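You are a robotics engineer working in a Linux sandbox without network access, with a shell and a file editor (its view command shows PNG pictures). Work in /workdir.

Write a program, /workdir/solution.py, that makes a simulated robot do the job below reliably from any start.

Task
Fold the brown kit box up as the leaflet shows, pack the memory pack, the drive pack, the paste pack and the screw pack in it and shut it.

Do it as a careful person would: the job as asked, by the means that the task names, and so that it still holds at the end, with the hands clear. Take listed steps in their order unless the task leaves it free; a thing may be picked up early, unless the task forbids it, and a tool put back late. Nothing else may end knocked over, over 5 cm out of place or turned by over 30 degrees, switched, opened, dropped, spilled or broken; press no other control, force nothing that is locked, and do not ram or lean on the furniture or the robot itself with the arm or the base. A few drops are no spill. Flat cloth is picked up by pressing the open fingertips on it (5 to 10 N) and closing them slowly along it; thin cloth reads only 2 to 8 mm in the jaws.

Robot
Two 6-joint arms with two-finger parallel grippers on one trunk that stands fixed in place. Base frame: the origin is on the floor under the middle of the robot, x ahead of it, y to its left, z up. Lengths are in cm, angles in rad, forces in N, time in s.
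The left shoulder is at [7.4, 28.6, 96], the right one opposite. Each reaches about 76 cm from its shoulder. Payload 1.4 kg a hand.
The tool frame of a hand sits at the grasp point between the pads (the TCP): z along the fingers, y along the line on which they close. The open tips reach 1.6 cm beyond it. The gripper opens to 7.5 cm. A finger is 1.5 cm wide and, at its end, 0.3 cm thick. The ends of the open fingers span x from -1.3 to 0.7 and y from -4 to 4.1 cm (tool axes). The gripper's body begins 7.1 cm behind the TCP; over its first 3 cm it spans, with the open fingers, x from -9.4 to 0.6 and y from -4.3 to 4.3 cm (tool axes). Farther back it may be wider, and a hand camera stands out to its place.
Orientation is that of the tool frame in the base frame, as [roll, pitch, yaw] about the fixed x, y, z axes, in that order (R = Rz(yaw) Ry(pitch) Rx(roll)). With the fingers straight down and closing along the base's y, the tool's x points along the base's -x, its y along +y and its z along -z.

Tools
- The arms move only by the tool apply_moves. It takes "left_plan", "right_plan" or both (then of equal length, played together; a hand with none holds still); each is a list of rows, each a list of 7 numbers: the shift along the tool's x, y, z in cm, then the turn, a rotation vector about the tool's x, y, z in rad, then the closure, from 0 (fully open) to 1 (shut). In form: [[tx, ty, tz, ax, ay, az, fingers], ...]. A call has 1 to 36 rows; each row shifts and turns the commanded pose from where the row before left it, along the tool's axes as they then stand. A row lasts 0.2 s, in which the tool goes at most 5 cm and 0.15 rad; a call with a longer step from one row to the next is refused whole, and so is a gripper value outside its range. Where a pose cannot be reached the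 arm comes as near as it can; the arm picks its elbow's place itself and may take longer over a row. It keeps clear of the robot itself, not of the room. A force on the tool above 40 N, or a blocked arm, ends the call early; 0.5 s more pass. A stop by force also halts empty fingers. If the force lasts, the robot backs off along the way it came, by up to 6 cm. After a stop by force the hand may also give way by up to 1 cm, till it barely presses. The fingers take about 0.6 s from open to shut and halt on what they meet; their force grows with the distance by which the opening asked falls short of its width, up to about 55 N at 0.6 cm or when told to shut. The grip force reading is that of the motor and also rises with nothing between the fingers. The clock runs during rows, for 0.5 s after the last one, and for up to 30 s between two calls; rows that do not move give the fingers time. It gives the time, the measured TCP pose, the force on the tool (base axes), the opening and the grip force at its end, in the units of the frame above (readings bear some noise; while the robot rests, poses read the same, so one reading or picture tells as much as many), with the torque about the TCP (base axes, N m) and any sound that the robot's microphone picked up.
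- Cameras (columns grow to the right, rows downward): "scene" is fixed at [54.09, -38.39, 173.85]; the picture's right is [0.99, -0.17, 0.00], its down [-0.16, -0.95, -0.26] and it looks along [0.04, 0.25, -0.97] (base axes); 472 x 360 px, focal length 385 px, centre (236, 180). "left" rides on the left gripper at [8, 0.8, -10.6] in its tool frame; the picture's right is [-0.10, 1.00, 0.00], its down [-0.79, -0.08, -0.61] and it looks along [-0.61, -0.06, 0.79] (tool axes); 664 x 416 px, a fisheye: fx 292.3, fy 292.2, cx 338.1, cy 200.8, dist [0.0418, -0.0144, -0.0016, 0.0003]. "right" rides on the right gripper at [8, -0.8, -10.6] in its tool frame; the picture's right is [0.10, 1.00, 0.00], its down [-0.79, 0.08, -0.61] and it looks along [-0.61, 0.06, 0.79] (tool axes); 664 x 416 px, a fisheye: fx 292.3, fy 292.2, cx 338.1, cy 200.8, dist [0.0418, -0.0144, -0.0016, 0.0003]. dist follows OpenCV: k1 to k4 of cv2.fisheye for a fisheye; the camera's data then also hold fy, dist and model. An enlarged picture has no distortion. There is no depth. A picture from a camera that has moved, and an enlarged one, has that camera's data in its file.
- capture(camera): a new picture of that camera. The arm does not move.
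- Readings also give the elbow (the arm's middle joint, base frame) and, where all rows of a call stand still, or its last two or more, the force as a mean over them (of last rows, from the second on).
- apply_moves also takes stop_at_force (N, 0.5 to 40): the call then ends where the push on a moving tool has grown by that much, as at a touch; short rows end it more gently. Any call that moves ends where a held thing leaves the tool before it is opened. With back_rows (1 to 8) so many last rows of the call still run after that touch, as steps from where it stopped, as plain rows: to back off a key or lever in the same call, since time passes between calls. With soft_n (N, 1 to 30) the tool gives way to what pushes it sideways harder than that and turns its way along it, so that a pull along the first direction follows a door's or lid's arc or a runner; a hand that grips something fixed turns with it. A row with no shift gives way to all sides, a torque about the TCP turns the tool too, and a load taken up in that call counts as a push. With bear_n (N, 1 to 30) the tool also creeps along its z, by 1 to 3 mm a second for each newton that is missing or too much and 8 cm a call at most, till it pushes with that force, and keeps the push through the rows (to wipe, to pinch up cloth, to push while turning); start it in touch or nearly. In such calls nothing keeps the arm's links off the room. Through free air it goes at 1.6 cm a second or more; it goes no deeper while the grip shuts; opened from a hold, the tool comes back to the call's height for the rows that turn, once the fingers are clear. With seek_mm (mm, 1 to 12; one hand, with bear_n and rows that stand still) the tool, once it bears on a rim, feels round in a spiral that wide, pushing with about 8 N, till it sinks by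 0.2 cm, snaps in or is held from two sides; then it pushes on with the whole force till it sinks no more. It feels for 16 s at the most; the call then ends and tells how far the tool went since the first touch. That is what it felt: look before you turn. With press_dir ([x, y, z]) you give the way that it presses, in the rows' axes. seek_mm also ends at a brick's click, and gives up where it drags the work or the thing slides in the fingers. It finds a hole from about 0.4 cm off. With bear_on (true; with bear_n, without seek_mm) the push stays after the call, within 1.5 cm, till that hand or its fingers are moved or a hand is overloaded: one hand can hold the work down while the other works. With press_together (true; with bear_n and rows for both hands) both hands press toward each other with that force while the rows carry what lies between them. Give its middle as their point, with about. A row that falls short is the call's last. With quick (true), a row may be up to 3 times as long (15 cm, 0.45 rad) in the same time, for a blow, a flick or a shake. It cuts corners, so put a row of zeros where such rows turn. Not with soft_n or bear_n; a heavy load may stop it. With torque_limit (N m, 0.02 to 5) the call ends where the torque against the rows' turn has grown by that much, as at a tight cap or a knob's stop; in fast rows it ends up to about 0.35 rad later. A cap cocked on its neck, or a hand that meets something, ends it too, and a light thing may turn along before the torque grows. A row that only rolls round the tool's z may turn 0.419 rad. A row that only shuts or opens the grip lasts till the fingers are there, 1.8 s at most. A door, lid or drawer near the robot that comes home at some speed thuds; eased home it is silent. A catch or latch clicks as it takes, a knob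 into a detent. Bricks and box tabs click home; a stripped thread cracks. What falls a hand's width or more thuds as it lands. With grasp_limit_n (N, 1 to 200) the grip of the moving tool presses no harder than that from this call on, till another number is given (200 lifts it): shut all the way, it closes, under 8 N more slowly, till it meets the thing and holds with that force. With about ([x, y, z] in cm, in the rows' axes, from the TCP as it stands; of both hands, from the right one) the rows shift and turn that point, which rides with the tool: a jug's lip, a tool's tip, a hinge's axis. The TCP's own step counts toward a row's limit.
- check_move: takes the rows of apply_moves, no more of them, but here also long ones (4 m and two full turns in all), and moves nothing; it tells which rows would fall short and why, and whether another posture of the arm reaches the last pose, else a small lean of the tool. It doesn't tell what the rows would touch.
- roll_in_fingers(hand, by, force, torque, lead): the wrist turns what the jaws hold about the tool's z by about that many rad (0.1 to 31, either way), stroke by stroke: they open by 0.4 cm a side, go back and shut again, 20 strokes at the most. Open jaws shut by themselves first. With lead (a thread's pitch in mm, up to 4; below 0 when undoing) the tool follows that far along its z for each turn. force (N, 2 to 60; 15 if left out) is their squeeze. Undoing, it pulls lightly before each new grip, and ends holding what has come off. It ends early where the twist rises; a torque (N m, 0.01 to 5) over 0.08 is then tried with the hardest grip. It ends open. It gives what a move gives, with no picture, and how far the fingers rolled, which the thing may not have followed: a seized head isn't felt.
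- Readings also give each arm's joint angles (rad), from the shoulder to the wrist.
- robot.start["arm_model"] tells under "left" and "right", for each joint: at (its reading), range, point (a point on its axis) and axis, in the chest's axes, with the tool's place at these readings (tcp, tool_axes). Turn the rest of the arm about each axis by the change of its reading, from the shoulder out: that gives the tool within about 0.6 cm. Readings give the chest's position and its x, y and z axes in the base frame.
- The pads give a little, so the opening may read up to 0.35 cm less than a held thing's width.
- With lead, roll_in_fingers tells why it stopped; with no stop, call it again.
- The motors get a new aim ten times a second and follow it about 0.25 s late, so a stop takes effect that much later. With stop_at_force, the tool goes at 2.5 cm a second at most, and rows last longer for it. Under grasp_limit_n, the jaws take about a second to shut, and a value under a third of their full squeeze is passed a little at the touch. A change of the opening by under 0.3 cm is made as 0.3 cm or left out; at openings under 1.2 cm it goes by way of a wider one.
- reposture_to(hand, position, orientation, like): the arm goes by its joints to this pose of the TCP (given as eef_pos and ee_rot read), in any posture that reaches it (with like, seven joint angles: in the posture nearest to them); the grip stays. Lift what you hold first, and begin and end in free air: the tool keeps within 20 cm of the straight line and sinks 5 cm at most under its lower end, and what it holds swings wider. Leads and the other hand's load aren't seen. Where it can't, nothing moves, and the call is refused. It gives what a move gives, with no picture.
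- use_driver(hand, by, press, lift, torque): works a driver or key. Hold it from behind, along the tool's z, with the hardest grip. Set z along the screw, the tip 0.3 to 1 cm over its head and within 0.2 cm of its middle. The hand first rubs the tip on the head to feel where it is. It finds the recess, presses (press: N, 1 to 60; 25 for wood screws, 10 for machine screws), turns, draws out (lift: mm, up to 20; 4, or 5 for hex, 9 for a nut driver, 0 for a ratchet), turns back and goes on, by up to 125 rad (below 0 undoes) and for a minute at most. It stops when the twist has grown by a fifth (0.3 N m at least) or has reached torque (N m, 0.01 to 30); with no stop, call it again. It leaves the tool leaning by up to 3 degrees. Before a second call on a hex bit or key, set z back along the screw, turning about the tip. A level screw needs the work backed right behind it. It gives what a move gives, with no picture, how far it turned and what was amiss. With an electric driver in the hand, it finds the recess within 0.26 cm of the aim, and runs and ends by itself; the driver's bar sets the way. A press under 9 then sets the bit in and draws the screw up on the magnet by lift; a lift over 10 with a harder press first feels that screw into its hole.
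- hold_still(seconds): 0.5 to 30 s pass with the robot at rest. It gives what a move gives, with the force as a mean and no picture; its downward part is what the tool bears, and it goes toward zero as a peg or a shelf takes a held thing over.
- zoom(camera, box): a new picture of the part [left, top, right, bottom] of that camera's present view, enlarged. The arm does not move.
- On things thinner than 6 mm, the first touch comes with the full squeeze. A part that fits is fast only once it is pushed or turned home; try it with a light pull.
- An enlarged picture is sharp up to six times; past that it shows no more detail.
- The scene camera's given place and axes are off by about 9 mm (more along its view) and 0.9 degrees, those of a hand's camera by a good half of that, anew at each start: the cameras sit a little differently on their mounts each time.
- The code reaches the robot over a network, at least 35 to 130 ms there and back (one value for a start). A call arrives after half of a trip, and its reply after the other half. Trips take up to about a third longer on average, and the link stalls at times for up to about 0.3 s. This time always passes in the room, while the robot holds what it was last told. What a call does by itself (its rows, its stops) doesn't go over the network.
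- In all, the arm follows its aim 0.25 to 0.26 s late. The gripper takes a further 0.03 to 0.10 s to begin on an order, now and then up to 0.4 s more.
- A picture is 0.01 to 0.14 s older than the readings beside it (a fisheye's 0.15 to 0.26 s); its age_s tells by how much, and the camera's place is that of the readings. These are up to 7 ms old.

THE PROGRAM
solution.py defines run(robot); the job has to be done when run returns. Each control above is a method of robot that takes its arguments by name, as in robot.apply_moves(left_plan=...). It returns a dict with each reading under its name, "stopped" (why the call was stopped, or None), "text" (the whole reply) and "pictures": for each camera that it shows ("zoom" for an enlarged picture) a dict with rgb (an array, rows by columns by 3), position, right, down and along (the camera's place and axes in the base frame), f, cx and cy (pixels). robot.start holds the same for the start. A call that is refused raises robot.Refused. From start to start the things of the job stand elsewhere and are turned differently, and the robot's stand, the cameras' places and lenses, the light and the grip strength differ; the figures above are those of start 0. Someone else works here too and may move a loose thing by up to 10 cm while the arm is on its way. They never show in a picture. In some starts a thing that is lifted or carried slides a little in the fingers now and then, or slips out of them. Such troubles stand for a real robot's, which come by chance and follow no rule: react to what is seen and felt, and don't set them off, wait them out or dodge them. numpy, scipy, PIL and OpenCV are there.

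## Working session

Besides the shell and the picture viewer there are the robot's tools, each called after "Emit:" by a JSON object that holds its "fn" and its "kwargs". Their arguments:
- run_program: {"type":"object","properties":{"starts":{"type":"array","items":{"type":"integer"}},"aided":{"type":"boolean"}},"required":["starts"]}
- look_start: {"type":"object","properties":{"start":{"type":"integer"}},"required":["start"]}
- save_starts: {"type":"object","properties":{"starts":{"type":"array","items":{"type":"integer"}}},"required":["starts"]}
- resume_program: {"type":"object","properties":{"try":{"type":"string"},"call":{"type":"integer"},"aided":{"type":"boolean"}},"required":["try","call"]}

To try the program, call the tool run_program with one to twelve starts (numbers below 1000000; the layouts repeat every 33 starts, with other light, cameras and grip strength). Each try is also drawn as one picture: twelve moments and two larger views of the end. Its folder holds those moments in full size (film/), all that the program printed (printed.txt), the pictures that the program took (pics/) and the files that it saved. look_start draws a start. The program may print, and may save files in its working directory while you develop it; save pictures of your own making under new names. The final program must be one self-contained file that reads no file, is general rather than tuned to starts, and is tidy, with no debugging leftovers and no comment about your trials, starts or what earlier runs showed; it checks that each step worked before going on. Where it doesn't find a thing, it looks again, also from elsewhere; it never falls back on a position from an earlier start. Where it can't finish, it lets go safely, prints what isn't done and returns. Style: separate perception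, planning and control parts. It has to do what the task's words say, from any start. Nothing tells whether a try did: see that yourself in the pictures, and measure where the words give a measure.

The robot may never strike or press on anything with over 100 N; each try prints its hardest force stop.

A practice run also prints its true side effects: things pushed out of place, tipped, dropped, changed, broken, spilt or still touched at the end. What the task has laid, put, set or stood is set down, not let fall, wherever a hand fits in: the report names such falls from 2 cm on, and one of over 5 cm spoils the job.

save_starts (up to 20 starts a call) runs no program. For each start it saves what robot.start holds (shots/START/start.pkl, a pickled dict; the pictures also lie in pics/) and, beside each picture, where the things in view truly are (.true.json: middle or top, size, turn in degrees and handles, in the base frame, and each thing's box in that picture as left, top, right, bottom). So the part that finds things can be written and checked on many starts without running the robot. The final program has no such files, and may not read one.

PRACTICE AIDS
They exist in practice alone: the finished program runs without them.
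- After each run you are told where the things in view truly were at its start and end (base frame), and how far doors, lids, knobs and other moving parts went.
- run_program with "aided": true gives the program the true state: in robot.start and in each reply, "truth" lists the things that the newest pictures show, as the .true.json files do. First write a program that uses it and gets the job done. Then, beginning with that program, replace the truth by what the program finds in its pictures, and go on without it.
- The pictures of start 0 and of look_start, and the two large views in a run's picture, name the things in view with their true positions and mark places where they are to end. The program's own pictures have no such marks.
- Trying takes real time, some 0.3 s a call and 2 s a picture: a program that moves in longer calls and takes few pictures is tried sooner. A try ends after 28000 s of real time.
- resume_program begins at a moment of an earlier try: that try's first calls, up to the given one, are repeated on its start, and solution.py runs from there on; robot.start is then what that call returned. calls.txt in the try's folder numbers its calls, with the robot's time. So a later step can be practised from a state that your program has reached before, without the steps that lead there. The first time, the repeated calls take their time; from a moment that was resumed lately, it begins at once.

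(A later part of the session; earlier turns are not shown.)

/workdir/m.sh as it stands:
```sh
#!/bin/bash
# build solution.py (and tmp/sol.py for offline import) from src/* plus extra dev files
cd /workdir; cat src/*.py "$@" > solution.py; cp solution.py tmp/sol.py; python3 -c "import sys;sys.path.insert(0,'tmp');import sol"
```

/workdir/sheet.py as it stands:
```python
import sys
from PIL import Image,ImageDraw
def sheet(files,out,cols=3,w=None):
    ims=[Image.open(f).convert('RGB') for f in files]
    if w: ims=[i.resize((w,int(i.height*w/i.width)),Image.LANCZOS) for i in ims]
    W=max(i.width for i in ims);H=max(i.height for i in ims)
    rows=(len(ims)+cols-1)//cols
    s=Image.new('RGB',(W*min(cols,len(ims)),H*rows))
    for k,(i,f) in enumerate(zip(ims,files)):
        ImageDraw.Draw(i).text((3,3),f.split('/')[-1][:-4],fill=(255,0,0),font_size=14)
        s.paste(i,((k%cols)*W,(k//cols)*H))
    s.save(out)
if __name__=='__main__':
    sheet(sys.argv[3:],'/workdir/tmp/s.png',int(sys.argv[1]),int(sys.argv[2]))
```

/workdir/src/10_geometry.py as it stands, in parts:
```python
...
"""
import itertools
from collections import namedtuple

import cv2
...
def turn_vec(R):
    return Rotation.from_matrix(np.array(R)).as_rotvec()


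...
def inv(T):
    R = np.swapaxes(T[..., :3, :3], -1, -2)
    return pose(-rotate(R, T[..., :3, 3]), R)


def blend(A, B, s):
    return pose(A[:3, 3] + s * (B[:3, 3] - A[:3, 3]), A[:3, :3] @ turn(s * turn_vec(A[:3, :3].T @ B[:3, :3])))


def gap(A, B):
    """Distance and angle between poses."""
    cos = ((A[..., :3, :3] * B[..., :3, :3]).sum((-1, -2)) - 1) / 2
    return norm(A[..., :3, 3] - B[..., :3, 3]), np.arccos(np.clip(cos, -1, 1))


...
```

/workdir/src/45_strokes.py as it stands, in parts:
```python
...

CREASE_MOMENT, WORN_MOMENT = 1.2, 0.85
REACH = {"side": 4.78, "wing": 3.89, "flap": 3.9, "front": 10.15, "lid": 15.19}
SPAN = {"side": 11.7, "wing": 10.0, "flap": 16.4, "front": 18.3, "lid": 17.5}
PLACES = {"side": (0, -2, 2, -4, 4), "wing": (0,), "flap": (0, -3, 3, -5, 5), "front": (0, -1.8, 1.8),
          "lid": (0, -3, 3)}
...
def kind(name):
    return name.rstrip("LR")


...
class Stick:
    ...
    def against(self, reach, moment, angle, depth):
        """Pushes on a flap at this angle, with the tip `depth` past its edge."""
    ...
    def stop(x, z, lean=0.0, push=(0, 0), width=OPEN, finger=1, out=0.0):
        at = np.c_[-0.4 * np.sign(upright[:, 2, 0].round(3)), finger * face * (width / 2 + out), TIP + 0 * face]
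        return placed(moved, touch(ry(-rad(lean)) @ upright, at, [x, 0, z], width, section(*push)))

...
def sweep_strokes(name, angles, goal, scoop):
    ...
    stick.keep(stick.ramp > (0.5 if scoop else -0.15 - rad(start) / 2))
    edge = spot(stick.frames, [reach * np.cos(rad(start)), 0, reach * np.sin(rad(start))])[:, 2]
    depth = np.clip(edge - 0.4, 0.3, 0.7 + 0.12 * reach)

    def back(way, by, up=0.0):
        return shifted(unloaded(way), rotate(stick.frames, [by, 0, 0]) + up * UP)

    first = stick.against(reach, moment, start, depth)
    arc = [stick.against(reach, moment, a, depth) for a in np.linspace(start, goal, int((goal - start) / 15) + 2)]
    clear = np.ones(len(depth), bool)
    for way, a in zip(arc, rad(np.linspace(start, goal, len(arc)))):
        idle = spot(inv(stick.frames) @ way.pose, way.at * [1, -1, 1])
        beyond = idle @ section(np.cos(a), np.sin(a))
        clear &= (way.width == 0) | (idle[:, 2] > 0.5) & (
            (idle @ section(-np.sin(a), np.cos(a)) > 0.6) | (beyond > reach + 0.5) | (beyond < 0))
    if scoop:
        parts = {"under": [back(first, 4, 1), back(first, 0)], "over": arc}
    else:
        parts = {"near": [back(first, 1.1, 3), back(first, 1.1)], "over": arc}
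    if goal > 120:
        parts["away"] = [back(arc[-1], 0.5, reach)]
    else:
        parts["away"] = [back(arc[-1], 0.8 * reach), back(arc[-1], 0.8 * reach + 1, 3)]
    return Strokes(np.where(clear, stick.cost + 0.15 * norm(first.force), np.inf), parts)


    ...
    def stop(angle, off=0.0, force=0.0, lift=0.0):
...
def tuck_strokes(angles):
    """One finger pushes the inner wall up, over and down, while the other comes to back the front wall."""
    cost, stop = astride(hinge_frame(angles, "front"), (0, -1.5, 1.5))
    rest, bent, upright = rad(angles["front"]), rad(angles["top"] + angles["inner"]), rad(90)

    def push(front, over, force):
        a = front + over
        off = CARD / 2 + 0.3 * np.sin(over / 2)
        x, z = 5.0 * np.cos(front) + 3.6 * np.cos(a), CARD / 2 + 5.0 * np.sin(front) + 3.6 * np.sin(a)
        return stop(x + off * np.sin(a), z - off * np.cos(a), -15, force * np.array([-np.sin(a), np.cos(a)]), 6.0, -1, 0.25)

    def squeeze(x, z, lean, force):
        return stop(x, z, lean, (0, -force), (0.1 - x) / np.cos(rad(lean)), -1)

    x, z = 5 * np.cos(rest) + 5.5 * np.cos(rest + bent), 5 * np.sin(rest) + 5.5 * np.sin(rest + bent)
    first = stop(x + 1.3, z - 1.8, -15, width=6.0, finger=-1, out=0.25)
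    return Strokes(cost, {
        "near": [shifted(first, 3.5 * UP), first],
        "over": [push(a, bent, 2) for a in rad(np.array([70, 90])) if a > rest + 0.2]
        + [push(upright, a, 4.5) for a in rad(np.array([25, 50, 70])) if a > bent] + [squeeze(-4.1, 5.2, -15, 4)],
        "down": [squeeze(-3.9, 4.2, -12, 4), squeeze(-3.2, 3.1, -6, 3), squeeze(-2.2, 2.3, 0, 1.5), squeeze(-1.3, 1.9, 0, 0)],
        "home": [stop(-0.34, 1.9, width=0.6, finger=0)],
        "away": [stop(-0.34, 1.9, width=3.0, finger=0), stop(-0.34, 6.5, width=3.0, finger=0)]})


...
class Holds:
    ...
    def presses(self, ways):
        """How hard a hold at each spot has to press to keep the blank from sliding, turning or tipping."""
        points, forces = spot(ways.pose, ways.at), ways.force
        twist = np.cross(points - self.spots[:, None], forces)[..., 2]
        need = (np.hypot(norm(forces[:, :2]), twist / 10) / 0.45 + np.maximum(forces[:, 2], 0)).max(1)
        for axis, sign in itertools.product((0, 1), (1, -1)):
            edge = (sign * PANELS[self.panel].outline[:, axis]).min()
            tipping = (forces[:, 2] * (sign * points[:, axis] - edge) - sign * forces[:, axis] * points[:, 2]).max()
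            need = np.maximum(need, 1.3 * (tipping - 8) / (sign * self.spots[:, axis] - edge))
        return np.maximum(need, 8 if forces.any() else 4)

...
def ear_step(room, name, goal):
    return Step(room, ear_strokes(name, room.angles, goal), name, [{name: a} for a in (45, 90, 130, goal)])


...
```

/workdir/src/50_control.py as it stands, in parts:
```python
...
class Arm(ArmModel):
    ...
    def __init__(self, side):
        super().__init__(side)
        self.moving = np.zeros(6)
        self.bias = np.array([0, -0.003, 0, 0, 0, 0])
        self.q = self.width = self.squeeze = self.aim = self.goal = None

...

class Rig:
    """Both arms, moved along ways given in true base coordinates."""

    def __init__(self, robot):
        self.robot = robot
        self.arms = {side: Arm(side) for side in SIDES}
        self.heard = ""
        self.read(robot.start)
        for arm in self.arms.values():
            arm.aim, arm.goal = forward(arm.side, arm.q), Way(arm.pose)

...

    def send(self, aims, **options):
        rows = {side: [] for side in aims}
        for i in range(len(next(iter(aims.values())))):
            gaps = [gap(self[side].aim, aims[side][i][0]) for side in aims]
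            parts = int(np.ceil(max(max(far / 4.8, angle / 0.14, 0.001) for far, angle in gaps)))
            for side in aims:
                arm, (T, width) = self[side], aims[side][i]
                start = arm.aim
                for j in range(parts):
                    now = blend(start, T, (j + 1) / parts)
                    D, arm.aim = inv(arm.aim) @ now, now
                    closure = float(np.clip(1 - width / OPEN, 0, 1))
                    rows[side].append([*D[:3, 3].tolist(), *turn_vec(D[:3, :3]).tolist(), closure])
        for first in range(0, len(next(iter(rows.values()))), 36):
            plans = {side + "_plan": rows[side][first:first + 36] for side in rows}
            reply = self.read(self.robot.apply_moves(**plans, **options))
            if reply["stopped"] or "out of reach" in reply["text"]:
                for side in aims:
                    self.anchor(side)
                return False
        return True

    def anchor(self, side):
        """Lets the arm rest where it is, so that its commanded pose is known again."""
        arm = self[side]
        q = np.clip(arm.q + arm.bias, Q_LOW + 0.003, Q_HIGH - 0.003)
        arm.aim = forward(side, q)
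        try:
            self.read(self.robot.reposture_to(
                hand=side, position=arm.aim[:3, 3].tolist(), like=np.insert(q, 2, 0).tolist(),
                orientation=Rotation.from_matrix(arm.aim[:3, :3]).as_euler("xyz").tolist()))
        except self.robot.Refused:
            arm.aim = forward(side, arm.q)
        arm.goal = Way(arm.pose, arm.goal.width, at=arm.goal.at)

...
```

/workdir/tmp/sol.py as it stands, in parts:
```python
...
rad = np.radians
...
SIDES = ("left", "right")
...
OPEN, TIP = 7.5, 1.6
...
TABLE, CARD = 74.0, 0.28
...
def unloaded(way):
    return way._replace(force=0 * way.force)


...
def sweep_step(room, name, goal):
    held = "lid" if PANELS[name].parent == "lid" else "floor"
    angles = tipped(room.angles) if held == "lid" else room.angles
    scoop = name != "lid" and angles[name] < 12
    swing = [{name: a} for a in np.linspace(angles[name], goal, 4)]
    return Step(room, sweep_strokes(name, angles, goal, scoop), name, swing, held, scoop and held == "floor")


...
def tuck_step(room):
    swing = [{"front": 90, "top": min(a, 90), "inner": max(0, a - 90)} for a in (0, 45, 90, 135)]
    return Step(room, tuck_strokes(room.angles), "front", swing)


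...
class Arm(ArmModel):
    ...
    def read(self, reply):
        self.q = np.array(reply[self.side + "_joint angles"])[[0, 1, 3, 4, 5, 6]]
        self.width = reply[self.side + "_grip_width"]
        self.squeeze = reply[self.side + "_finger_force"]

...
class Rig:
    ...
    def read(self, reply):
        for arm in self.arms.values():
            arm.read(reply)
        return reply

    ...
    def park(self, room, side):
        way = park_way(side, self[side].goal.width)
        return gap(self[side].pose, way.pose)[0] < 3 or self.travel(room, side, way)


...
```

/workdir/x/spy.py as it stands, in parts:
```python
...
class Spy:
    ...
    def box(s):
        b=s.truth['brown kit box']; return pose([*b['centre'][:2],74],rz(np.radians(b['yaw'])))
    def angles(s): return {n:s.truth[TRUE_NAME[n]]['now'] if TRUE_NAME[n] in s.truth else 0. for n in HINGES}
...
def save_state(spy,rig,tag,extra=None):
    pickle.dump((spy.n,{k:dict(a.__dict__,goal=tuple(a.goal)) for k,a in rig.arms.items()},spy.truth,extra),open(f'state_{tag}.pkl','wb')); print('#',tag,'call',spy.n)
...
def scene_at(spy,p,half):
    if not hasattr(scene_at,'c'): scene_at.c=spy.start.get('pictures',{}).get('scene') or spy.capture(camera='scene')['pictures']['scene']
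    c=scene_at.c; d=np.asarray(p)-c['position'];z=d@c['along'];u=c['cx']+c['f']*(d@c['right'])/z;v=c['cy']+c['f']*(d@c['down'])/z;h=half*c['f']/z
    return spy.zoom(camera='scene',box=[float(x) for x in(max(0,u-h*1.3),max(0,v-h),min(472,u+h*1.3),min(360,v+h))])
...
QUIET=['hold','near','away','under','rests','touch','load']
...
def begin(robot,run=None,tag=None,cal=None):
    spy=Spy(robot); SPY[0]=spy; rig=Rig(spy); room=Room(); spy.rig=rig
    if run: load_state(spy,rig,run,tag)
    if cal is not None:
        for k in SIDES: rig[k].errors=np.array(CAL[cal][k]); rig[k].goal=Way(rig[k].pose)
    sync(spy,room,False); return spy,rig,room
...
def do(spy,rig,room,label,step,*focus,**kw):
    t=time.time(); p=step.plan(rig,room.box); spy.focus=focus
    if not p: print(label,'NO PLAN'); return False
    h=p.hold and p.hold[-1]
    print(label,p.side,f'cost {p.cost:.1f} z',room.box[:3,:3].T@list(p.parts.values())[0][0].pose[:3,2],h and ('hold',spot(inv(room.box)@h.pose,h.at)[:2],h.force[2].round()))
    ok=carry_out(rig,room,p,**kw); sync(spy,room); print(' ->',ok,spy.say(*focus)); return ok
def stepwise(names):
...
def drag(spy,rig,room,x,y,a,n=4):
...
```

Emit:
{"fn": "resume_program", "kwargs": {"try": "043_start9", "call": 140, "aided": true}}

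```text
start 9: the program ran to its end; ended at 514 s after 68 calls; force stops 0; side effects: none; picture: runs/044_start9/film.png
truly, at the start (base frame, cm): brown kit box middle [45.8, 12.2, 74.1], turned -29.0 degrees; memory pack middle [63.8, -6.5, 75.2], turned -46.0 degrees; brown kit box inside top [45.9, 12.3, 74.3], turned -29.0 degrees; drive pack middle [68.8, -1.6, 75.2], turned -46.0 degrees; paste pack middle [58.7, -11.3, 75.3], turned -46.0 degrees; screw pack middle [53.8, -15.9, 75.3], turned -46.0 degrees; brown kit box left front ear middle [31.5, 10.2, 74.1], turned to -0.0 degrees (shut 90.0, open 0.0); brown kit box left side middle [35.8, 17.8, 74.1], turned to 0.0 degrees (shut 90.0, open 0.0); brown kit box front wall middle [41.7, 4.7, 74.1], turned to -0.0 degrees (shut 90.0, open 0.0); brown kit box wall top middle [40.3, 2.3, 74.1], turned to -0.0 degrees (shut 90.0, open 0.0); brown kit box inner wall middle [39.0, -0.1, 74.1], turned to -0.0 degrees (shut 90.0, open 0.0); brown kit box left back ear middle [39.9, 25.2, 74.1], turned to 0.0 degrees (shut 90.0, open 0.0); brown kit box back wall middle [50.0, 19.7, 74.1], turned to -0.0 degrees (shut 90.0, open 0.0); brown kit box right front ear middle [51.7, -1.1, 74.1], turned to -0.0 degrees (shut 90.0, open 0.0); brown kit box left lid wing middle [45.0, 32.0, 74.1], turned to 0.0 degrees (shut 90.0, open 0.0); brown kit box right side middle [55.9, 6.5, 74.1], turned to 0.0 degrees (shut 90.0, open 0.0)
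truly, at the end (base frame, cm): brown kit box middle [34.7, 12.1, 74.2], turned -26.0 degrees; memory pack middle [63.8, -6.5, 75.2], turned -46.0 degrees; brown kit box inside top [34.7, 12.2, 74.3], turned -26.0 degrees; drive pack middle [68.8, -1.6, 75.2], turned -46.0 degrees; paste pack middle [58.7, -11.3, 75.3], turned -46.0 degrees; screw pack middle [53.8, -15.9, 75.3], turned -46.0 degrees; brown kit box left lid wing middle [32.6, 31.7, 75.8], turned to 0.1 degrees (shut 90.0, open 0.0); brown kit box lid flap middle [45.1, 33.4, 77.8], turned to 1.1 degrees (shut 90.0, open 0.0); brown kit box left back ear middle [30.8, 20.3, 77.1], turned to 93.3 degrees (shut 90.0, open 0.0); brown kit box lid middle [41.9, 26.8, 75.7], turned to 16.0 degrees (shut 90.0, open 0.0); brown kit box left side middle [26.0, 16.4, 76.5], turned to 76.8 degrees (shut 90.0, open 0.0); brown kit box back wall middle [38.4, 19.8, 74.1], turned to -0.0 degrees (shut 90.0, open 0.0); brown kit box right back ear middle [43.7, 14.2, 77.2], turned to 89.4 degrees (shut 90.0, open 0.0); brown kit box right lid wing middle [51.4, 22.5, 75.8], turned to 0.0 degrees (shut 90.0, open 0.0); brown kit box left front ear middle [25.7, 9.5, 77.1], turned to 80.4 degrees (shut 90.0, open 0.0); brown kit box right side middle [43.5, 7.8, 76.5], turned to 75.0 degrees (shut 90.0, open 0.0)
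truly, parts that move: brown kit box left front ear turns from 90 (shut) to 0 (open) degrees: -0 at the start, -3.8 to 137.1 on the way, 80.4 at the end; brown kit box left side turns from 90 (shut) to 0 (open) degrees: 0 at the start, 0 to 136.5 on the way, 76.8 at the end; brown kit box front wall turns from 90 (shut) to 0 (open) degrees: -0 at the start, -0 to 0.1 on the way, 0.1 at the end; brown kit box wall top turns from 90 (shut) to 0 (open) degrees: -0 at the start, -0 to -0 on the way, -0 at the end; brown kit box inner wall turns from 90 (shut) to 0 (open) degrees: -0 at the start, -0 to -0 on the way, -0 at the end; brown kit box left back ear turns from 90 (shut) to 0 (open) degrees: 0 at the start, -3.8 to 157.2 on the way, 93.3 at the end; brown kit box back wall turns from 90 (shut) to 0 (open) degrees: -0 at the start, -0.3 to -0 on the way, -0 at the end; brown kit box right front ear turns from 90 (shut) to 0 (open) degrees: -0 at the start, -2.7 to 134.5 on the way, 79 at the end
earR right cost 2.8 z [-0.36  0.61 -0.71] ('hold', array([-3. ,  3.5]), np.float64(-8.0))
   over    miss [ 0.32  0.19 -0.01] felt [-0.2 -2.7  2.7] w0.0 [38.6,8.0,-35] sideR=66 earR=134
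 -> True [38.6,8.0,-35] sideR=66 earR=79
heelL left cost 2.6 z [ 0.33 -0.19 -0.93] ('hold', array([ 3. , -3.5]), np.float64(-8.0))
   over    miss [-0.6  -0.25 -0.03] felt [-0.4 -0.3  0.1] w0.0 [38.6,8.0,-35] sideL=75 heelL=157
 -> True [38.6,8.0,-35] sideL=75 heelL=93
drag True {'left': [-10.0, -0.0]} True 0.0s (44, 9, -33) -> [43.3,9.1,-34] lid=16 sideL=75 sideR=66
earL right cost 3.7 z [ 0.19  0.32 -0.93] ('hold', array([6., 0.]), np.float64(-8.0))
   over    miss [-0.59  0.17  0.18] felt [ 0.   0.4 -0. ] w0.0 [43.3,9.1,-34] sideL=79 earL=137
 -> True [43.3,9.1,-34] sideL=78 earL=80
drag True {'left': [-10.0, 3.0]} True 0.0s (35, 12, -25) -> [34.7,12.1,-26] lid=16 sideL=77 sideR=66
heelR left cost 3.2 z [-0.   -0.37 -0.93] ('hold', array([-3. , -3.5]), np.float64(-8.0))
   over    miss [ 0.29 -0.03  0.22] felt [ 1.  -0.7 -0.8] w0.0 [34.7,12.1,-26] sideR=75 heelR=151
 -> True [34.7,12.1,-26] sideR=75 heelR=89
# ears call 207
```

```bash
cd /workdir; cat > x/t1.py <<'E'
def run(robot):
    spy,rig,room=begin(robot,'044_start9','ears'); A=lambda n:room.angles[n]
    drag(spy,rig,room,40,7,-28)
    do(spy,rig,room,'front',sweep_step(room,'front',88),'front','top','inner','sideL','sideR','earL','earR',dwell=8)
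    save_state(spy,rig,'front'); scene_at(spy,room.box[:3,3],13)
    if A('front')<25: return
    stepwise(['over','down','home'])
    do(spy,rig,room,'tuck',tuck_step(room),'front','top','inner','sideL','sideR')
    save_state(spy,rig,'tuck')
    for k in SIDES: rig.park(room,k)
    scene_at(spy,room.box[:3,3],13)
E
sed -i 's/QUIET=\[/QUIET=["down","home",/' x/spy.py; ./m.sh x/spy.py x/t1.py; ls runs/044_start9/pics | tail -3
```

```text
249_scene.png
250_zoom.json
250_zoom.png
```

Emit:
{"fn": "resume_program", "kwargs": {"try": "044_start9", "call": 207, "aided": true}}

```text
start 9: the program ran to its end; ended at 595 s after 44 calls; force stops 0; side effects: none; picture: runs/045_start9/film.png
truly, at the start (base frame, cm): brown kit box middle [45.8, 12.2, 74.1], turned -29.0 degrees; memory pack middle [63.8, -6.5, 75.2], turned -46.0 degrees; brown kit box inside top [45.9, 12.3, 74.3], turned -29.0 degrees; drive pack middle [68.8, -1.6, 75.2], turned -46.0 degrees; paste pack middle [58.7, -11.3, 75.3], turned -46.0 degrees; screw pack middle [53.8, -15.9, 75.3], turned -46.0 degrees; brown kit box left front ear middle [31.5, 10.2, 74.1], turned to -0.0 degrees (shut 90.0, open 0.0); brown kit box left side middle [35.8, 17.8, 74.1], turned to 0.0 degrees (shut 90.0, open 0.0); brown kit box front wall middle [41.7, 4.7, 74.1], turned to -0.0 degrees (shut 90.0, open 0.0); brown kit box wall top middle [40.3, 2.3, 74.1], turned to -0.0 degrees (shut 90.0, open 0.0); brown kit box inner wall middle [39.0, -0.1, 74.1], turned to -0.0 degrees (shut 90.0, open 0.0); brown kit box left back ear middle [39.9, 25.2, 74.1], turned to 0.0 degrees (shut 90.0, open 0.0); brown kit box back wall middle [50.0, 19.7, 74.1], turned to -0.0 degrees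 (shut 90.0, open 0.0); brown kit box right front ear middle [51.7, -1.1, 74.1], turned to -0.0 degrees (shut 90.0, open 0.0); brown kit box left lid wing middle [45.0, 32.0, 74.1], turned to 0.0 degrees (shut 90.0, open 0.0); brown kit box right side middle [55.9, 6.5, 74.1], turned to 0.0 degrees (shut 90.0, open 0.0)
truly, at the end (base frame, cm): brown kit box middle [41.5, 8.7, 74.2], turned -24.0 degrees; memory pack middle [63.8, -6.5, 75.2], turned -46.0 degrees; brown kit box inside top [41.5, 8.8, 74.3], turned -24.0 degrees; drive pack middle [68.8, -1.6, 75.2], turned -46.0 degrees; paste pack middle [58.7, -11.3, 75.3], turned -46.0 degrees; screw pack middle [53.8, -15.9, 75.3], turned -46.0 degrees; brown kit box left lid wing middle [38.6, 28.1, 75.7], turned to 0.1 degrees (shut 90.0, open 0.0); brown kit box lid flap middle [51.0, 30.4, 77.7], turned to 1.1 degrees (shut 90.0, open 0.0); brown kit box left back ear middle [37.4, 16.6, 77.0], turned to 93.1 degrees (shut 90.0, open 0.0); brown kit box lid middle [48.0, 23.7, 75.7], turned to 15.5 degrees (shut 90.0, open 0.0); brown kit box left side middle [32.7, 12.5, 76.5], turned to 80.2 degrees (shut 90.0, open 0.0); brown kit box back wall middle [44.9, 16.5, 74.2], turned to -0.0 degrees (shut 90.0, open 0.0); brown kit box left front ear middle [32.8, 5.6, 77.0], turned to 80.7 degrees (shut 90.0, open 0.0); brown kit box right back ear middle [50.1, 11.3, 77.0], turned to 89.1 degrees (shut 90.0, open 0.0); brown kit box right lid wing middle [57.7, 19.8, 75.7], turned to 0.0 degrees (shut 90.0, open 0.0); brown kit box inner wall middle [37.8, 0.4, 81.1], turned to 1.5 degrees (shut 90.0, open 0.0)
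truly, parts that move: brown kit box left front ear turns from 90 (shut) to 0 (open) degrees: -0 at the start, -1 to 137.1 on the way, 80.7 at the end; brown kit box left side turns from 90 (shut) to 0 (open) degrees: 0 at the start, 0 to 80.8 on the way, 80.2 at the end; brown kit box front wall turns from 90 (shut) to 0 (open) degrees: -0 at the start, -0 to 96.3 on the way, 85.7 at the end; brown kit box wall top turns from 90 (shut) to 0 (open) degrees: -0 at the start, -0 to 63 on the way, 50.2 at the end; brown kit box inner wall turns from 90 (shut) to 0 (open) degrees: -0 at the start, -0 to 14.4 on the way, 1.5 at the end; brown kit box left back ear turns from 90 (shut) to 0 (open) degrees: 0 at the start, -1 to 157.2 on the way, 93.1 at the end; brown kit box back wall turns from 90 (shut) to 0 (open) degrees: -0 at the start, -1.4 to -0 on the way, -0 at the end; brown kit box right front ear turns from 90 (shut) to 0 (open) degrees: -0 at the start, -1.2 to 134.5 on the way, 90.6 at the end
drag True {'left': [-10.0, 3.0]} True 0.1s (40, 7, -28) -> [39.0,7.3,-29] lid=16 sideL=78 sideR=75
front right cost 1.3 z [ 0.    0.56 -0.83] ('hold', array([-6., -0.]), np.float64(-8.0))
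   over    miss [-0.    0.4   0.18] felt [0.2 1.1 0.4] w7.5 [39.2,7.6,-28] front=85 top=6 inner=5 sideL=76 earL=88 sideR=75 earR=88
 -> True [39.2,7.6,-28] front=47 sideL=76 earL=80 sideR=75 earR=79
# front call 229
tuck right cost 1.1 z [-0.    0.26 -0.97] ('hold', array([0. , 3.5]), np.float64(-9.0))
   . 8.23 74.10 miss [0.13 0.67 0.26] felt [0.  0.1 1.5] w6.0 [39.2,7.6,-28] front=75 top=3 inner=2 sideL=76 sideR=75
   . 8.74 74.10 miss [0.1  0.29 0.02] felt [-0.1  0.9  1. ] w6.0 [39.2,7.6,-28] front=90 top=4 inner=3 sideL=76 sideR=75
   . 8.49 74.10 miss [0.13 0.45 0.02] felt [-0.1  2.3 -0.1] w5.9 [39.2,7.6,-28] front=95 top=11 inner=9 sideL=76 sideR=75
   . 7.66 74.10 miss [0.16 0.19 0.23] felt [-0.3  2.4 -3.2] w6.0 [39.2,7.6,-28] front=96 top=23 inner=13 sideL=75 sideR=74
   . 6.66 74.10 miss [0.12 0.27 0.3 ] felt [-0.2  1.3 -4.1] w6.0 [39.2,7.6,-28] front=96 top=40 inner=13 sideL=74 sideR=73
   . 5.20 74.10 miss [ 0.13 -0.56  0.87] felt [-0.8  3.3 -8.5] w4.3 [39.2,7.6,-28] front=96 top=50 inner=14 sideL=75 sideR=75
   over    miss [ 0.13 -0.56  0.87] felt [-0.8  3.3 -8.5] w4.3 [39.2,7.6,-28] front=96 top=50 inner=14 sideL=75 sideR=75
   . 4.20 74.10 miss [ 0.09 -0.29  1.65] felt [ -0.8   3.9 -10.6] w4.0 [39.2,7.6,-28] front=96 top=53 inner=14 sideL=76 sideR=76
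   . 3.10 74.10 miss [0.12 0.41 2.6 ] felt [ -0.8   3.6 -11.9] w3.3 [39.2,7.6,-28] front=96 top=55 inner=14 sideL=77 sideR=76
   . 2.30 74.10 miss [0.09 1.36 3.33] felt [ -0.8   1.8 -11.3] w2.3 [39.2,7.6,-28] front=96 top=57 inner=14 sideL=78 sideR=78
   . 1.90 74.10 miss [0.15 2.23 3.67] felt [ -0.7   1.2 -10.5] w1.4 [39.2,7.6,-28] front=95 top=60 inner=13 sideL=79 sideR=79
   . 1.90 74.10 miss [0.12 2.8  3.44] felt [-0.3  0.3 -9.8] w0.7 [39.2,7.6,-28] front=94 top=63 inner=13 sideL=80 sideR=80
 -> True [39.2,7.6,-28] front=86 top=51 inner=6 sideL=80 sideR=80
# tuck call 248
```

```bash
cd /workdir; ls runs/045_start9/pics | grep zoom.png; python3 sheet.py 2 700 $(ls runs/045_start9/pics/*zoom.png | tail -2)
```

```text
278_zoom.png
299_zoom.png
```

View /workdir/tmp/s.png

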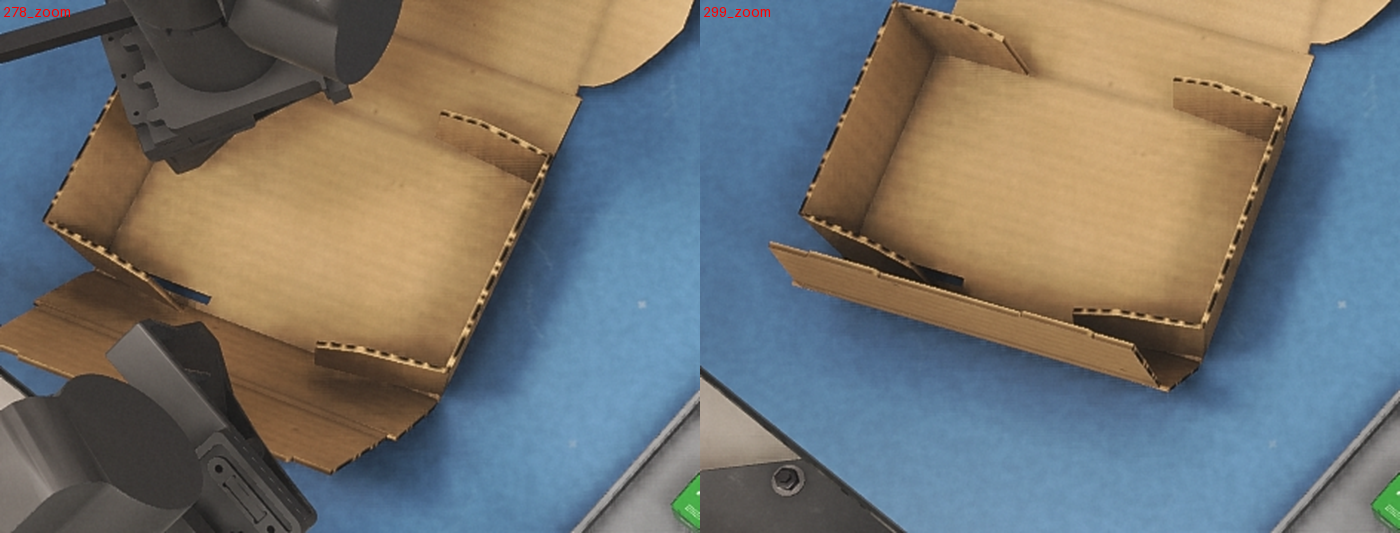

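```bash
cd /workdir; python3 - <<'E'
p='src/45_strokes.py'; s=open(p).read()
s=s.replace('''    arc = [stick.against(reach, moment, a, depth) for a in np.linspace(start, goal, int((goal - start) / 15) + 2)]
''','''    sweep = np.linspace(start, goal, int((goal - start) / 15) + 2)
    if kind(name) == "side" and goal > EARS_MEET:
        sweep = np.r_[sweep[sweep < EARS_MEET - 5], EARS_MEET, goal]
    moments = moment + (kind(name) == "side") * EARS_MOMENT * np.maximum(0, sweep - EARS_MEET)
    arc = [stick.against(reach, m, a, np.minimum(depth, np.interp(a, [100, 130], [3, 0.9]))) for a, m in zip(sweep, moments)]
''').replace("for way, a in zip(arc, rad(np.linspace(start, goal, len(arc)))):","for way, a in zip(arc, rad(sweep)):")
s=s.replace("CREASE_MOMENT, WORN_MOMENT = 1.2, 0.85\n","CREASE_MOMENT, WORN_MOMENT = 1.2, 0.85\n# Past this angle a side's ears meet the front and back walls, and each degree more takes this moment.\nEARS_MEET, EARS_MOMENT = 134, 3.2\n")
s=s.replace("/ 0.45 + np.maximum(forces[:, 2], 0)).max(1)","/ 0.45 + np.maximum(forces[:, 2], 0.8 * forces[:, 2])).max(1)")
s=s.replace('parts["away"] = [back(arc[-1], 0.5, reach)]','parts["away"] = [unloaded(arc[-2]), back(arc[-1], 0.5, reach)]')
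open(p,'w').write(s)
E
cat > x/t1.py <<'E'
def run(robot):
    spy,rig,room=begin(robot,'041_start9','sideL'); A=lambda n:room.angles[n]
    for n in ('sideR','sideL'):
        for g in (149,154):
            do(spy,rig,room,f'{n}:{g}',sweep_step(room,n,g),n,'ear'+n[-1],dwell=8)
            if A(n)>85: break
    save_state(spy,rig,'sides'); QUIET.append('over')
    for n,p in (('earR',None),('heelL',None),('heelR',(35,12,-25)),('earL',(44,9,-33))):
        if p: drag(spy,rig,room,*p)
        do(spy,rig,room,n,ear_step(room,n,145 if n[0]=='e' else 150),n,'side'+n[-1],dwell=6)
    drag(spy,rig,room,40,7,-28); save_state(spy,rig,'ears')
    for n in ('sideR','sideL'):
        if A(n)<85: do(spy,rig,room,n,sweep_step(room,n,97),n)
    do(spy,rig,room,'front',sweep_step(room,'front',88),'front','top','inner','sideL','sideR','earL','earR',dwell=8)
    save_state(spy,rig,'front')
    if A('front')<25: return
    stepwise(['over','down','home'])
    do(spy,rig,room,'tuck',tuck_step(room),'front','top','inner','sideL','sideR')
    save_state(spy,rig,'tuck')
    for k in SIDES: rig.park(room,k)
    scene_at(spy,room.box[:3,3],13)
E
./m.sh x/spy.py x/t1.py
```

```text
(no output)
```

Emit:
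{"fn": "resume_program", "kwargs": {"try": "041_start9", "call": 87, "aided": true}}

```text
start 9: the program ran to its end; ended at 552 s after 154 calls; force stops 0; side effects: none; picture: runs/046_start9/film.png
truly, at the start (base frame, cm): brown kit box middle [45.8, 12.2, 74.1], turned -29.0 degrees; memory pack middle [63.8, -6.5, 75.2], turned -46.0 degrees; brown kit box inside top [45.9, 12.3, 74.3], turned -29.0 degrees; drive pack middle [68.8, -1.6, 75.2], turned -46.0 degrees; paste pack middle [58.7, -11.3, 75.3], turned -46.0 degrees; screw pack middle [53.8, -15.9, 75.3], turned -46.0 degrees; brown kit box left front ear middle [31.5, 10.2, 74.1], turned to -0.0 degrees (shut 90.0, open 0.0); brown kit box left side middle [35.8, 17.8, 74.1], turned to 0.0 degrees (shut 90.0, open 0.0); brown kit box front wall middle [41.7, 4.7, 74.1], turned to -0.0 degrees (shut 90.0, open 0.0); brown kit box wall top middle [40.3, 2.3, 74.1], turned to -0.0 degrees (shut 90.0, open 0.0); brown kit box inner wall middle [39.0, -0.1, 74.1], turned to -0.0 degrees (shut 90.0, open 0.0); brown kit box left back ear middle [39.9, 25.2, 74.1], turned to 0.0 degrees (shut 90.0, open 0.0); brown kit box back wall middle [50.0, 19.7, 74.1], turned to -0.0 degrees (shut 90.0, open 0.0); brown kit box right front ear middle [51.7, -1.1, 74.1], turned to -0.0 degrees (shut 90.0, open 0.0); brown kit box left lid wing middle [45.0, 32.0, 74.1], turned to 0.0 degrees (shut 90.0, open 0.0); brown kit box right side middle [55.9, 6.5, 74.1], turned to 0.0 degrees (shut 90.0, open 0.0)
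truly, at the end (base frame, cm): brown kit box middle [40.8, 8.3, 74.2], turned -28.0 degrees; memory pack middle [63.8, -6.5, 75.2], turned -46.0 degrees; brown kit box inside top [40.9, 8.4, 74.3], turned -28.0 degrees; drive pack middle [68.8, -1.6, 75.2], turned -46.0 degrees; paste pack middle [58.7, -11.3, 75.3], turned -46.0 degrees; screw pack middle [53.8, -15.9, 75.3], turned -46.0 degrees; brown kit box left lid wing middle [39.4, 27.9, 75.8], turned to 0.1 degrees (shut 90.0, open 0.0); brown kit box lid flap middle [51.9, 29.2, 77.9], turned to 1.1 degrees (shut 90.0, open 0.0); brown kit box left back ear middle [37.6, 16.5, 76.8], turned to 91.6 degrees (shut 90.0, open 0.0); brown kit box lid middle [48.5, 22.7, 75.8], turned to 16.4 degrees (shut 90.0, open 0.0); brown kit box left side middle [32.6, 12.7, 76.6], turned to 85.5 degrees (shut 90.0, open 0.0); brown kit box back wall middle [44.8, 15.8, 74.2], turned to -0.0 degrees (shut 90.0, open 0.0); brown kit box left front ear middle [32.2, 5.9, 76.8], turned to 83.7 degrees (shut 90.0, open 0.0); brown kit box right back ear middle [49.3, 10.3, 76.7], turned to 90.7 degrees (shut 90.0, open 0.0); brown kit box right lid wing middle [57.9, 18.0, 75.8], turned to 0.0 degrees (shut 90.0, open 0.0); brown kit box inner wall middle [37.4, 1.9, 80.2], turned to 30.6 degrees (shut 90.0, open 0.0)
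truly, parts that move: brown kit box left front ear turns from 90 (shut) to 0 (open) degrees: -0 at the start, -28.4 to 104 on the way, 83.7 at the end; brown kit box left side turns from 90 (shut) to 0 (open) degrees: 0 at the start, 0 to 146.9 on the way, 85.5 at the end; brown kit box front wall turns from 90 (shut) to 0 (open) degrees: -0 at the start, -0 to 91 on the way, 57.7 at the end; brown kit box wall top turns from 90 (shut) to 0 (open) degrees: -0 at the start, -0 to 98.2 on the way, 63.5 at the end; brown kit box inner wall turns from 90 (shut) to 0 (open) degrees: -0 at the start, -0 to 61.5 on the way, 30.6 at the end; brown kit box left back ear turns from 90 (shut) to 0 (open) degrees: 0 at the start, -28.3 to 156.3 on the way, 91.6 at the end; brown kit box back wall turns from 90 (shut) to 0 (open) degrees: -0 at the start, -1.4 to 0.3 on the way, -0 at the end; brown kit box right front ear turns from 90 (shut) to 0 (open) degrees: -0 at the start, -27.9 to 147 on the way, 86.3 at the end
left': [-10.0, 3.0]} True 0.0s (35, 12, -25) -> [34.8,12.0,-26] lid=16 sideL=80 sideR=81
heelR left cost 3.5 z [-0.   -0.37 -0.93] ('hold', array([-3. , -3.5]), np.float64(-8.0))
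 -> True [34.8,12.0,-26] sideR=77 heelR=91
drag True {'left': [-10.0, 3.0]} True 0.0s (44, 9, -33) -> [43.4,9.1,-33] lid=16 sideL=81 sideR=77
earL left cost 4.9 z [ 0.58 -0.41 -0.71] ('hold', array([ 6. , -3.5]), np.float64(-8.0))
 -> True [44.3,9.4,-39] sideL=85 earL=58
drag True {'left': [-10.0, -0.0]} True 0.0s (40, 7, -28) -> [39.9,7.1,-29] lid=16 sideL=85 sideR=77
# ears call 184
sideR right cost 1.3 z [ 0.    0.56 -0.83] ('hold', array([-6. , -3.5]), np.float64(-8.0))
 -> True [39.9,7.1,-29] sideR=87
sideL left cost 1.3 z [ 0.17 -0.   -0.98] ('hold', array([6., 0.]), np.float64(-8.0))
 -> True [39.9,7.1,-29] sideL=87
front right cost 1.3 z [ 0.    0.56 -0.83] ('hold', array([-6., -0.]), np.float64(-8.0))
 -> True [40.1,7.3,-28] front=47 sideL=70 earL=70 sideR=87 earR=86
# front call 220
tuck right cost 1.0 z [-0.    0.26 -0.97] ('hold', array([0. , 3.5]), np.float64(-8.0))
   . 8.23 74.10 miss [0.02 0.77 0.31] felt [0.3 0.1 1.7] w6.0 [40.1,7.3,-28] front=75 top=3 inner=2 sideL=68 sideR=86
   . 8.74 74.10 miss [0.07 0.37 0.08] felt [-0.   0.8  0.5] w6.0 [40.1,7.3,-28] front=90 top=4 inner=4 sideL=68 sideR=86
   . 8.49 74.10 miss [ 0.07  0.3  -0.02] felt [ 0.   3.2 -1. ] w6.0 [40.1,7.3,-28] front=91 top=14 inner=12 sideL=69 sideR=86
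   . 7.66 74.10 miss [0.05 0.05 0.04] felt [-0.1  2.5 -3.2] w6.0 [40.1,7.3,-28] front=91 top=31 inner=13 sideL=72 sideR=86
   . 6.66 74.10 miss [0.06 0.09 0.04] felt [-0.1  1.1 -3.9] w6.0 [40.1,7.3,-28] front=91 top=49 inner=13 sideL=77 sideR=86
   . 5.20 74.10 miss [ 0.03 -0.61 -0.37] felt [-0.2  0.5 -4.1] w4.3 [40.1,7.3,-28] front=91 top=78 inner=13 sideL=88 sideR=88
   . 4.20 74.10 miss [ 0.08 -0.42 -0.2 ] felt [-0.3  0.4 -3.7] w4.0 [40.1,7.3,-28] front=91 top=94 inner=12 sideL=90 sideR=90
   . 3.10 74.10 miss [ 0.09 -0.18  0.38] felt [-0.3  0.6 -4.8] w3.3 [40.1,7.3,-28] front=90 top=98 inner=18 sideL=90 sideR=90
  !! 538.7 ['stopped in row 2 (right hand): the held thing left the tool; the commanded pose is now the measured one']
   . 2.30 74.20 miss [0. 0. 0.] felt [0.2 0.  1.6] w2.3 [40.1,7.3,-28] front=90 top=98 inner=38 sideL=90 sideR=90
   . 1.90 74.10 miss [0.02 0.31 1.26] felt [-0.2  1.3 -4.2] w1.5 [40.3,7.6,-28] front=90 top=97 inner=62 sideL=90 sideR=90
 -> False [40.6,8.3,-29] front=59 top=63 inner=34 sideL=87 sideR=87
# tuck call 238
```

```bash
cd /workdir; head -14 runs/046_start9/printed.txt | cut -c1-170; python3 - <<'E'
p='src/45_strokes.py'; s=open(p).read()
old=s[s.index("    def squeeze(x, z, lean, force):"):s.index("    x, z = 5 * np.cos(rest)")]
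s=s.replace(old,'''    def squeeze(down, lean, force):
        x, z = -0.85 - 3.4 * np.cos(rad(down)), 5.0 - 3.4 * np.sin(rad(down))
        return stop(x, z, lean, (0, -force), (0.15 - x) / np.cos(rad(lean)), -1)

''')
s=s.replace("[squeeze(-4.1, 5.2, -15, 4)]","[squeeze(-3, -15, 4)]").replace('''[squeeze(-3.9, 4.2, -12, 4), squeeze(-3.2, 3.1, -6, 3), squeeze(-2.2, 2.3, 0, 1.5), squeeze(-1.3, 1.9, 0, 0)]''','''[squeeze(15, -13, 5), squeeze(35, -10, 5.5), squeeze(55, -10, 5.5), squeeze(75, -6, 4)]''')
s=s.replace('''"home": [stop(-0.34, 1.9, width=0.6, finger=0)],''','''"home": [stop(-0.34, 1.7, width=width, finger=0) for width in (1.4, 0, 0)],''').replace('''"away": [stop(-0.34, 1.9, width=3.0, finger=0), stop''','''"away": [stop(-0.34, 1.7, width=3.0, finger=0)] * 3 + [stop''')
open(p,'w').write(s)
p='src/50_control.py'; s=open(p).read()
old=s[s.index("    def send(self"):s.index("    def anchor(")]
new='''    def send(self, aims, **options):
        """Plays the aims as rows. Tells whether the hands got to the last one."""
        count, done = len(next(iter(aims.values()))), 0
        while done < count:
            rows, sources = {side: [] for side in aims}, []
            for i in range(done, count):
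                gaps = [gap(self[side].aim, aims[side][i][0]) for side in aims]
                parts = int(np.ceil(max(max(far / 4.8, angle / 0.14, 0.001) for far, angle in gaps)))
                if sources and len(sources) + parts > 36:
                    break
                sources += [i] * parts
                for side in aims:
                    rows[side] += self[side].rows_to(*aims[side][i], parts)
            reply = self.read(self.robot.apply_moves(**{side + "_plan": rows[side] for side in rows}, **options))
            done = sources[-1] + 1
            if reply["stopped"] or "out of reach" in reply["text"]:
                goals = {side: self[side].goal for side in aims}
                for side in aims:
                    self.anchor(side)
                lost = re.search(r"row (\\d+).*left the tool", reply["text"])
                if not lost or any(self[side].loaded for side in aims):
                    return False
                done = min(sources[int(lost[1]) - 1] + 1, count - 1 + (len(sources) == 1))
                for side in aims:
                    self[side].goal = goals[side]
        return True

'''
s=s.replace(old,new).replace('''        self.q = self.width''','''        self.loaded = False
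        self.q = self.width''').replace('''

class Rig:''','''
    def rows_to(self, T, width, parts):
        start, rows = self.aim, []
        for share in np.arange(1, parts + 1) / parts:
            now = blend(start, T, share)
            D, self.aim = inv(self.aim) @ now, now
            rows.append([*D[:3, 3].tolist(), *turn_vec(D[:3, :3]).tolist(), float(np.clip(1 - width / OPEN, 0, 1))])
        return rows


class Rig:''')
open(p,'w').write(s)
p='src/10_geometry.py'; s=open(p).read(); s=s.replace("import itertools\n","import itertools\nimport re\n"); open(p,'w').write(s)
E
cat > x/t1.py <<'E'
def run(robot):
    spy,rig,room=begin(robot,'046_start9','front'); A=lambda n:room.angles[n]
    stepwise(['down','home'])
    do(spy,rig,room,'tuck',tuck_step(room),'front','top','inner','sideL','sideR')
    save_state(spy,rig,'tuck')
    for k in SIDES: rig.park(room,k)
    scene_at(spy,room.box[:3,3],13)
E
./m.sh x/spy.py x/t1.py
```

```text
sideR:149 right cost 1.3 z [ 0.    0.37 -0.93] ('hold', array([-6. ,  3.5]), np.float64(-8.0))
   over    miss [ 0.49 -0.94 -1.1 ] felt [ -8.4  -0.2 -11.1] w0.0 [38.6,8.0,-35] sideR=147 earR=-28
 -> True [38.6,8.0,-35] sideR=86 earR=-12
sideL:149 left cost 1.4 z [ 0.19 -0.32 -0.93] ('hold', array([-0. , -3.5]), np.float64(-8.0))
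   over    miss [-0.18  0.05 -0.34] felt [  7.5   0.6 -10.9] w7.5 [38.7,8.0,-35] sideL=147 earL=-28
 -> True [38.7,8.0,-35] sideL=87 earL=-13
# sides call 111
earR right cost 2.8 z [-0.4   0.58 -0.71] ('hold', array([-3. ,  3.5]), np.float64(-8.0))
 -> True [38.7,8.0,-35] sideR=81 earR=86
heelL left cost 2.8 z [ 0.34 -0.16 -0.93] ('hold', array([-0. , -3.5]), np.float64(-8.0))
 -> True [38.8,8.1,-35] sideL=81 heelL=92
drag True {'left': [-10.0, 3.0]} True 0.0s (35, 12, -25) -> [34.8,12.0,-26] lid=16 sideL=80 sideR=81
heelR left cost 3.5 z [-0.   -0.37 -0.93] ('hold', array([-3. , -3.5]), np.float64(-8.0))
 -> True [34.8,12.0,-26] sideR=77 heelR=91
```

Emit:
{"fn": "resume_program", "kwargs": {"try": "046_start9", "call": 220, "aided": true}}

```text
start 9: the program ran to its end; ended at 551 s after 20 calls; force stops 0; side effects: none; picture: runs/047_start9/film.png
truly, at the start (base frame, cm): brown kit box middle [45.8, 12.2, 74.1], turned -29.0 degrees; memory pack middle [63.8, -6.5, 75.2], turned -46.0 degrees; brown kit box inside top [45.9, 12.3, 74.3], turned -29.0 degrees; drive pack middle [68.8, -1.6, 75.2], turned -46.0 degrees; paste pack middle [58.7, -11.3, 75.3], turned -46.0 degrees; screw pack middle [53.8, -15.9, 75.3], turned -46.0 degrees; brown kit box left front ear middle [31.5, 10.2, 74.1], turned to -0.0 degrees (shut 90.0, open 0.0); brown kit box left side middle [35.8, 17.8, 74.1], turned to 0.0 degrees (shut 90.0, open 0.0); brown kit box front wall middle [41.7, 4.7, 74.1], turned to -0.0 degrees (shut 90.0, open 0.0); brown kit box wall top middle [40.3, 2.3, 74.1], turned to -0.0 degrees (shut 90.0, open 0.0); brown kit box inner wall middle [39.0, -0.1, 74.1], turned to -0.0 degrees (shut 90.0, open 0.0); brown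 kit box left back ear middle [39.9, 25.2, 74.1], turned to 0.0 degrees (shut 90.0, open 0.0); brown kit box back wall middle [50.0, 19.7, 74.1], turned to -0.0 degrees (shut 90.0, open 0.0); brown kit box right front ear middle [51.7, -1.1, 74.1], turned to -0.0 degrees (shut 90.0, open 0.0); brown kit box left lid wing middle [45.0, 32.0, 74.1], turned to 0.0 degrees (shut 90.0, open 0.0); brown kit box right side middle [55.9, 6.5, 74.1], turned to 0.0 degrees (shut 90.0, open 0.0)
truly, at the end (base frame, cm): brown kit box middle [40.8, 8.2, 74.2], turned -28.0 degrees; memory pack middle [63.8, -6.5, 75.2], turned -46.0 degrees; brown kit box inside top [40.9, 8.4, 74.3], turned -28.0 degrees; drive pack middle [68.8, -1.6, 75.2], turned -46.0 degrees; paste pack middle [58.7, -11.3, 75.3], turned -46.0 degrees; screw pack middle [53.8, -15.9, 75.3], turned -46.0 degrees; brown kit box left lid wing middle [39.5, 27.8, 75.8], turned to 0.1 degrees (shut 90.0, open 0.0); brown kit box lid flap middle [52.0, 29.1, 77.9], turned to 1.1 degrees (shut 90.0, open 0.0); brown kit box left back ear middle [37.7, 16.4, 76.8], turned to 91.6 degrees (shut 90.0, open 0.0); brown kit box lid middle [48.6, 22.6, 75.7], turned to 16.4 degrees (shut 90.0, open 0.0); brown kit box left side middle [32.6, 12.6, 76.6], turned to 85.4 degrees (shut 90.0, open 0.0); brown kit box back wall middle [44.9, 15.8, 74.2], turned to -0.0 degrees (shut 90.0, open 0.0); brown kit box left front ear middle [32.2, 5.9, 76.8], turned to 83.7 degrees (shut 90.0, open 0.0); brown kit box right back ear middle [49.3, 10.2, 76.7], turned to 90.6 degrees (shut 90.0, open 0.0); brown kit box right lid wing middle [57.9, 17.9, 75.8], turned to 0.0 degrees (shut 90.0, open 0.0); brown kit box inner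 wall middle [37.4, 1.9, 80.1], turned to 31.3 degrees (shut 90.0, open 0.0)
truly, parts that move: brown kit box left front ear turns from 90 (shut) to 0 (open) degrees: -0 at the start, -28.4 to 101 on the way, 83.7 at the end; brown kit box left side turns from 90 (shut) to 0 (open) degrees: 0 at the start, 0 to 146.9 on the way, 85.4 at the end; brown kit box front wall turns from 90 (shut) to 0 (open) degrees: -0 at the start, -0 to 90.7 on the way, 57.3 at the end; brown kit box wall top turns from 90 (shut) to 0 (open) degrees: -0 at the start, -0 to 98.4 on the way, 64.4 at the end; brown kit box inner wall turns from 90 (shut) to 0 (open) degrees: -0 at the start, -0 to 60.1 on the way, 31.3 at the end; brown kit box left back ear turns from 90 (shut) to 0 (open) degrees: 0 at the start, -28.3 to 156.3 on the way, 91.6 at the end; brown kit box back wall turns from 90 (shut) to 0 (open) degrees: -0 at the start, -1.4 to 3.4 on the way, -0 at the end; brown kit box right front ear turns from 90 (shut) to 0 (open) degrees: -0 at the start, -27.9 to 147 on the way, 86.3 at the end
tuck right cost 1.1 z [-0.    0.26 -0.97] ('hold', array([-0. ,  3.5]), np.float64(-8.0))
   over    miss [ 0.06 -0.77 -0.44] felt [-0.4  0.6 -3.6] w4.6 [40.1,7.3,-28] front=91 top=80 inner=13 sideL=88 sideR=88
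   . 4.12 74.10 miss [ 0.08 -0.71 -0.4 ] felt [-0.4  0.5 -4.5] w4.3 [40.1,7.3,-28] front=91 top=98 inner=13 sideL=90 sideR=90
   . 3.05 74.10 miss [ 0.12 -0.33  0.08] felt [-0.4  0.6 -6.3] w4.0 [40.1,7.3,-28] front=91 top=98 inner=20 sideL=90 sideR=90
  !! 535.3 ['stopped in row 2 (right hand): the held thing left the tool; the commanded pose is now the measured one']
   . 2.21 74.10 miss [ 0.08 -0.15  0.23] felt [-0.2  0.9 -6.5] w2.8 [40.1,7.3,-28] front=90 top=98 inner=41 sideL=90 sideR=90
   . 1.72 74.10 miss [0.02 0.19 0.26] felt [ 0.1  0.5 -5.6] w2.0 [40.2,7.5,-28] front=90 top=98 inner=59 sideL=90 sideR=90
   . 1.70 74.50 miss [0.12 0.93 0.93] felt [ 0.1 -0.  -3.7] w1.9 [40.4,7.7,-28 TILT3] front=90 top=98 inner=60 sideL=90 sideR=90
   . 1.70 74.50 miss [0.14 0.97 0.92] felt [ 0.1 -0.1 -3.7] w1.9 [40.4,7.7,-28 TILT3] front=89 top=98 inner=60 sideL=90 sideR=90
   . 1.70 74.50 miss [0.14 0.97 0.92] felt [ 0.1 -0.1 -3.7] w1.9 [40.4,7.7,-28 TILT3] front=89 top=98 inner=60 sideL=90 sideR=90
 -> True [40.7,8.2,-28] front=58 top=64 inner=34 sideL=87 sideR=87
# tuck call 237
```

```bash
cd /workdir; python3 - <<'E'
p='src/45_strokes.py'; s=open(p).read()
old=s[s.index("    def squeeze(down, lean, force):"):s.index("    x, z = 5 * np.cos(rest)")]
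s=s.replace(old,'''    def squeeze(x, z, lean, force):
        return stop(x, z, lean, (0, -force), (0.15 - x) / np.cos(rad(lean)), -1)

''')
s=s.replace("[squeeze(-3, -15, 4)]","[squeeze(-4.0, 5.2, -15, 4)]").replace('''[squeeze(15, -13, 5), squeeze(35, -10, 5.5), squeeze(55, -10, 5.5), squeeze(75, -6, 4)]''','''[squeeze(-4.0, 4.1, -13, 5), squeeze(-3.7, 2.9, -10, 5.5), squeeze(-3.3, 1.7, -6, 5.5),
                 squeeze(-2.9, CARD, 0, 7)]''')
s=s.replace('''[stop(-0.34, 1.7, width=width, finger=0) for width in (1.4, 0, 0)]''','''[squeeze(-1.6, CARD, 0, 7)] + [stop(-0.34, CARD, 0, (0, -7), 0, 0)] * 4''').replace("stop(-0.34, 1.7, width=3.0, finger=0)] * 3","stop(-0.34, CARD + 0.2, width=3.0, finger=0)] * 3")
open(p,'w').write(s)
E
./m.sh x/spy.py x/t1.py
```

```text
(no output)
```

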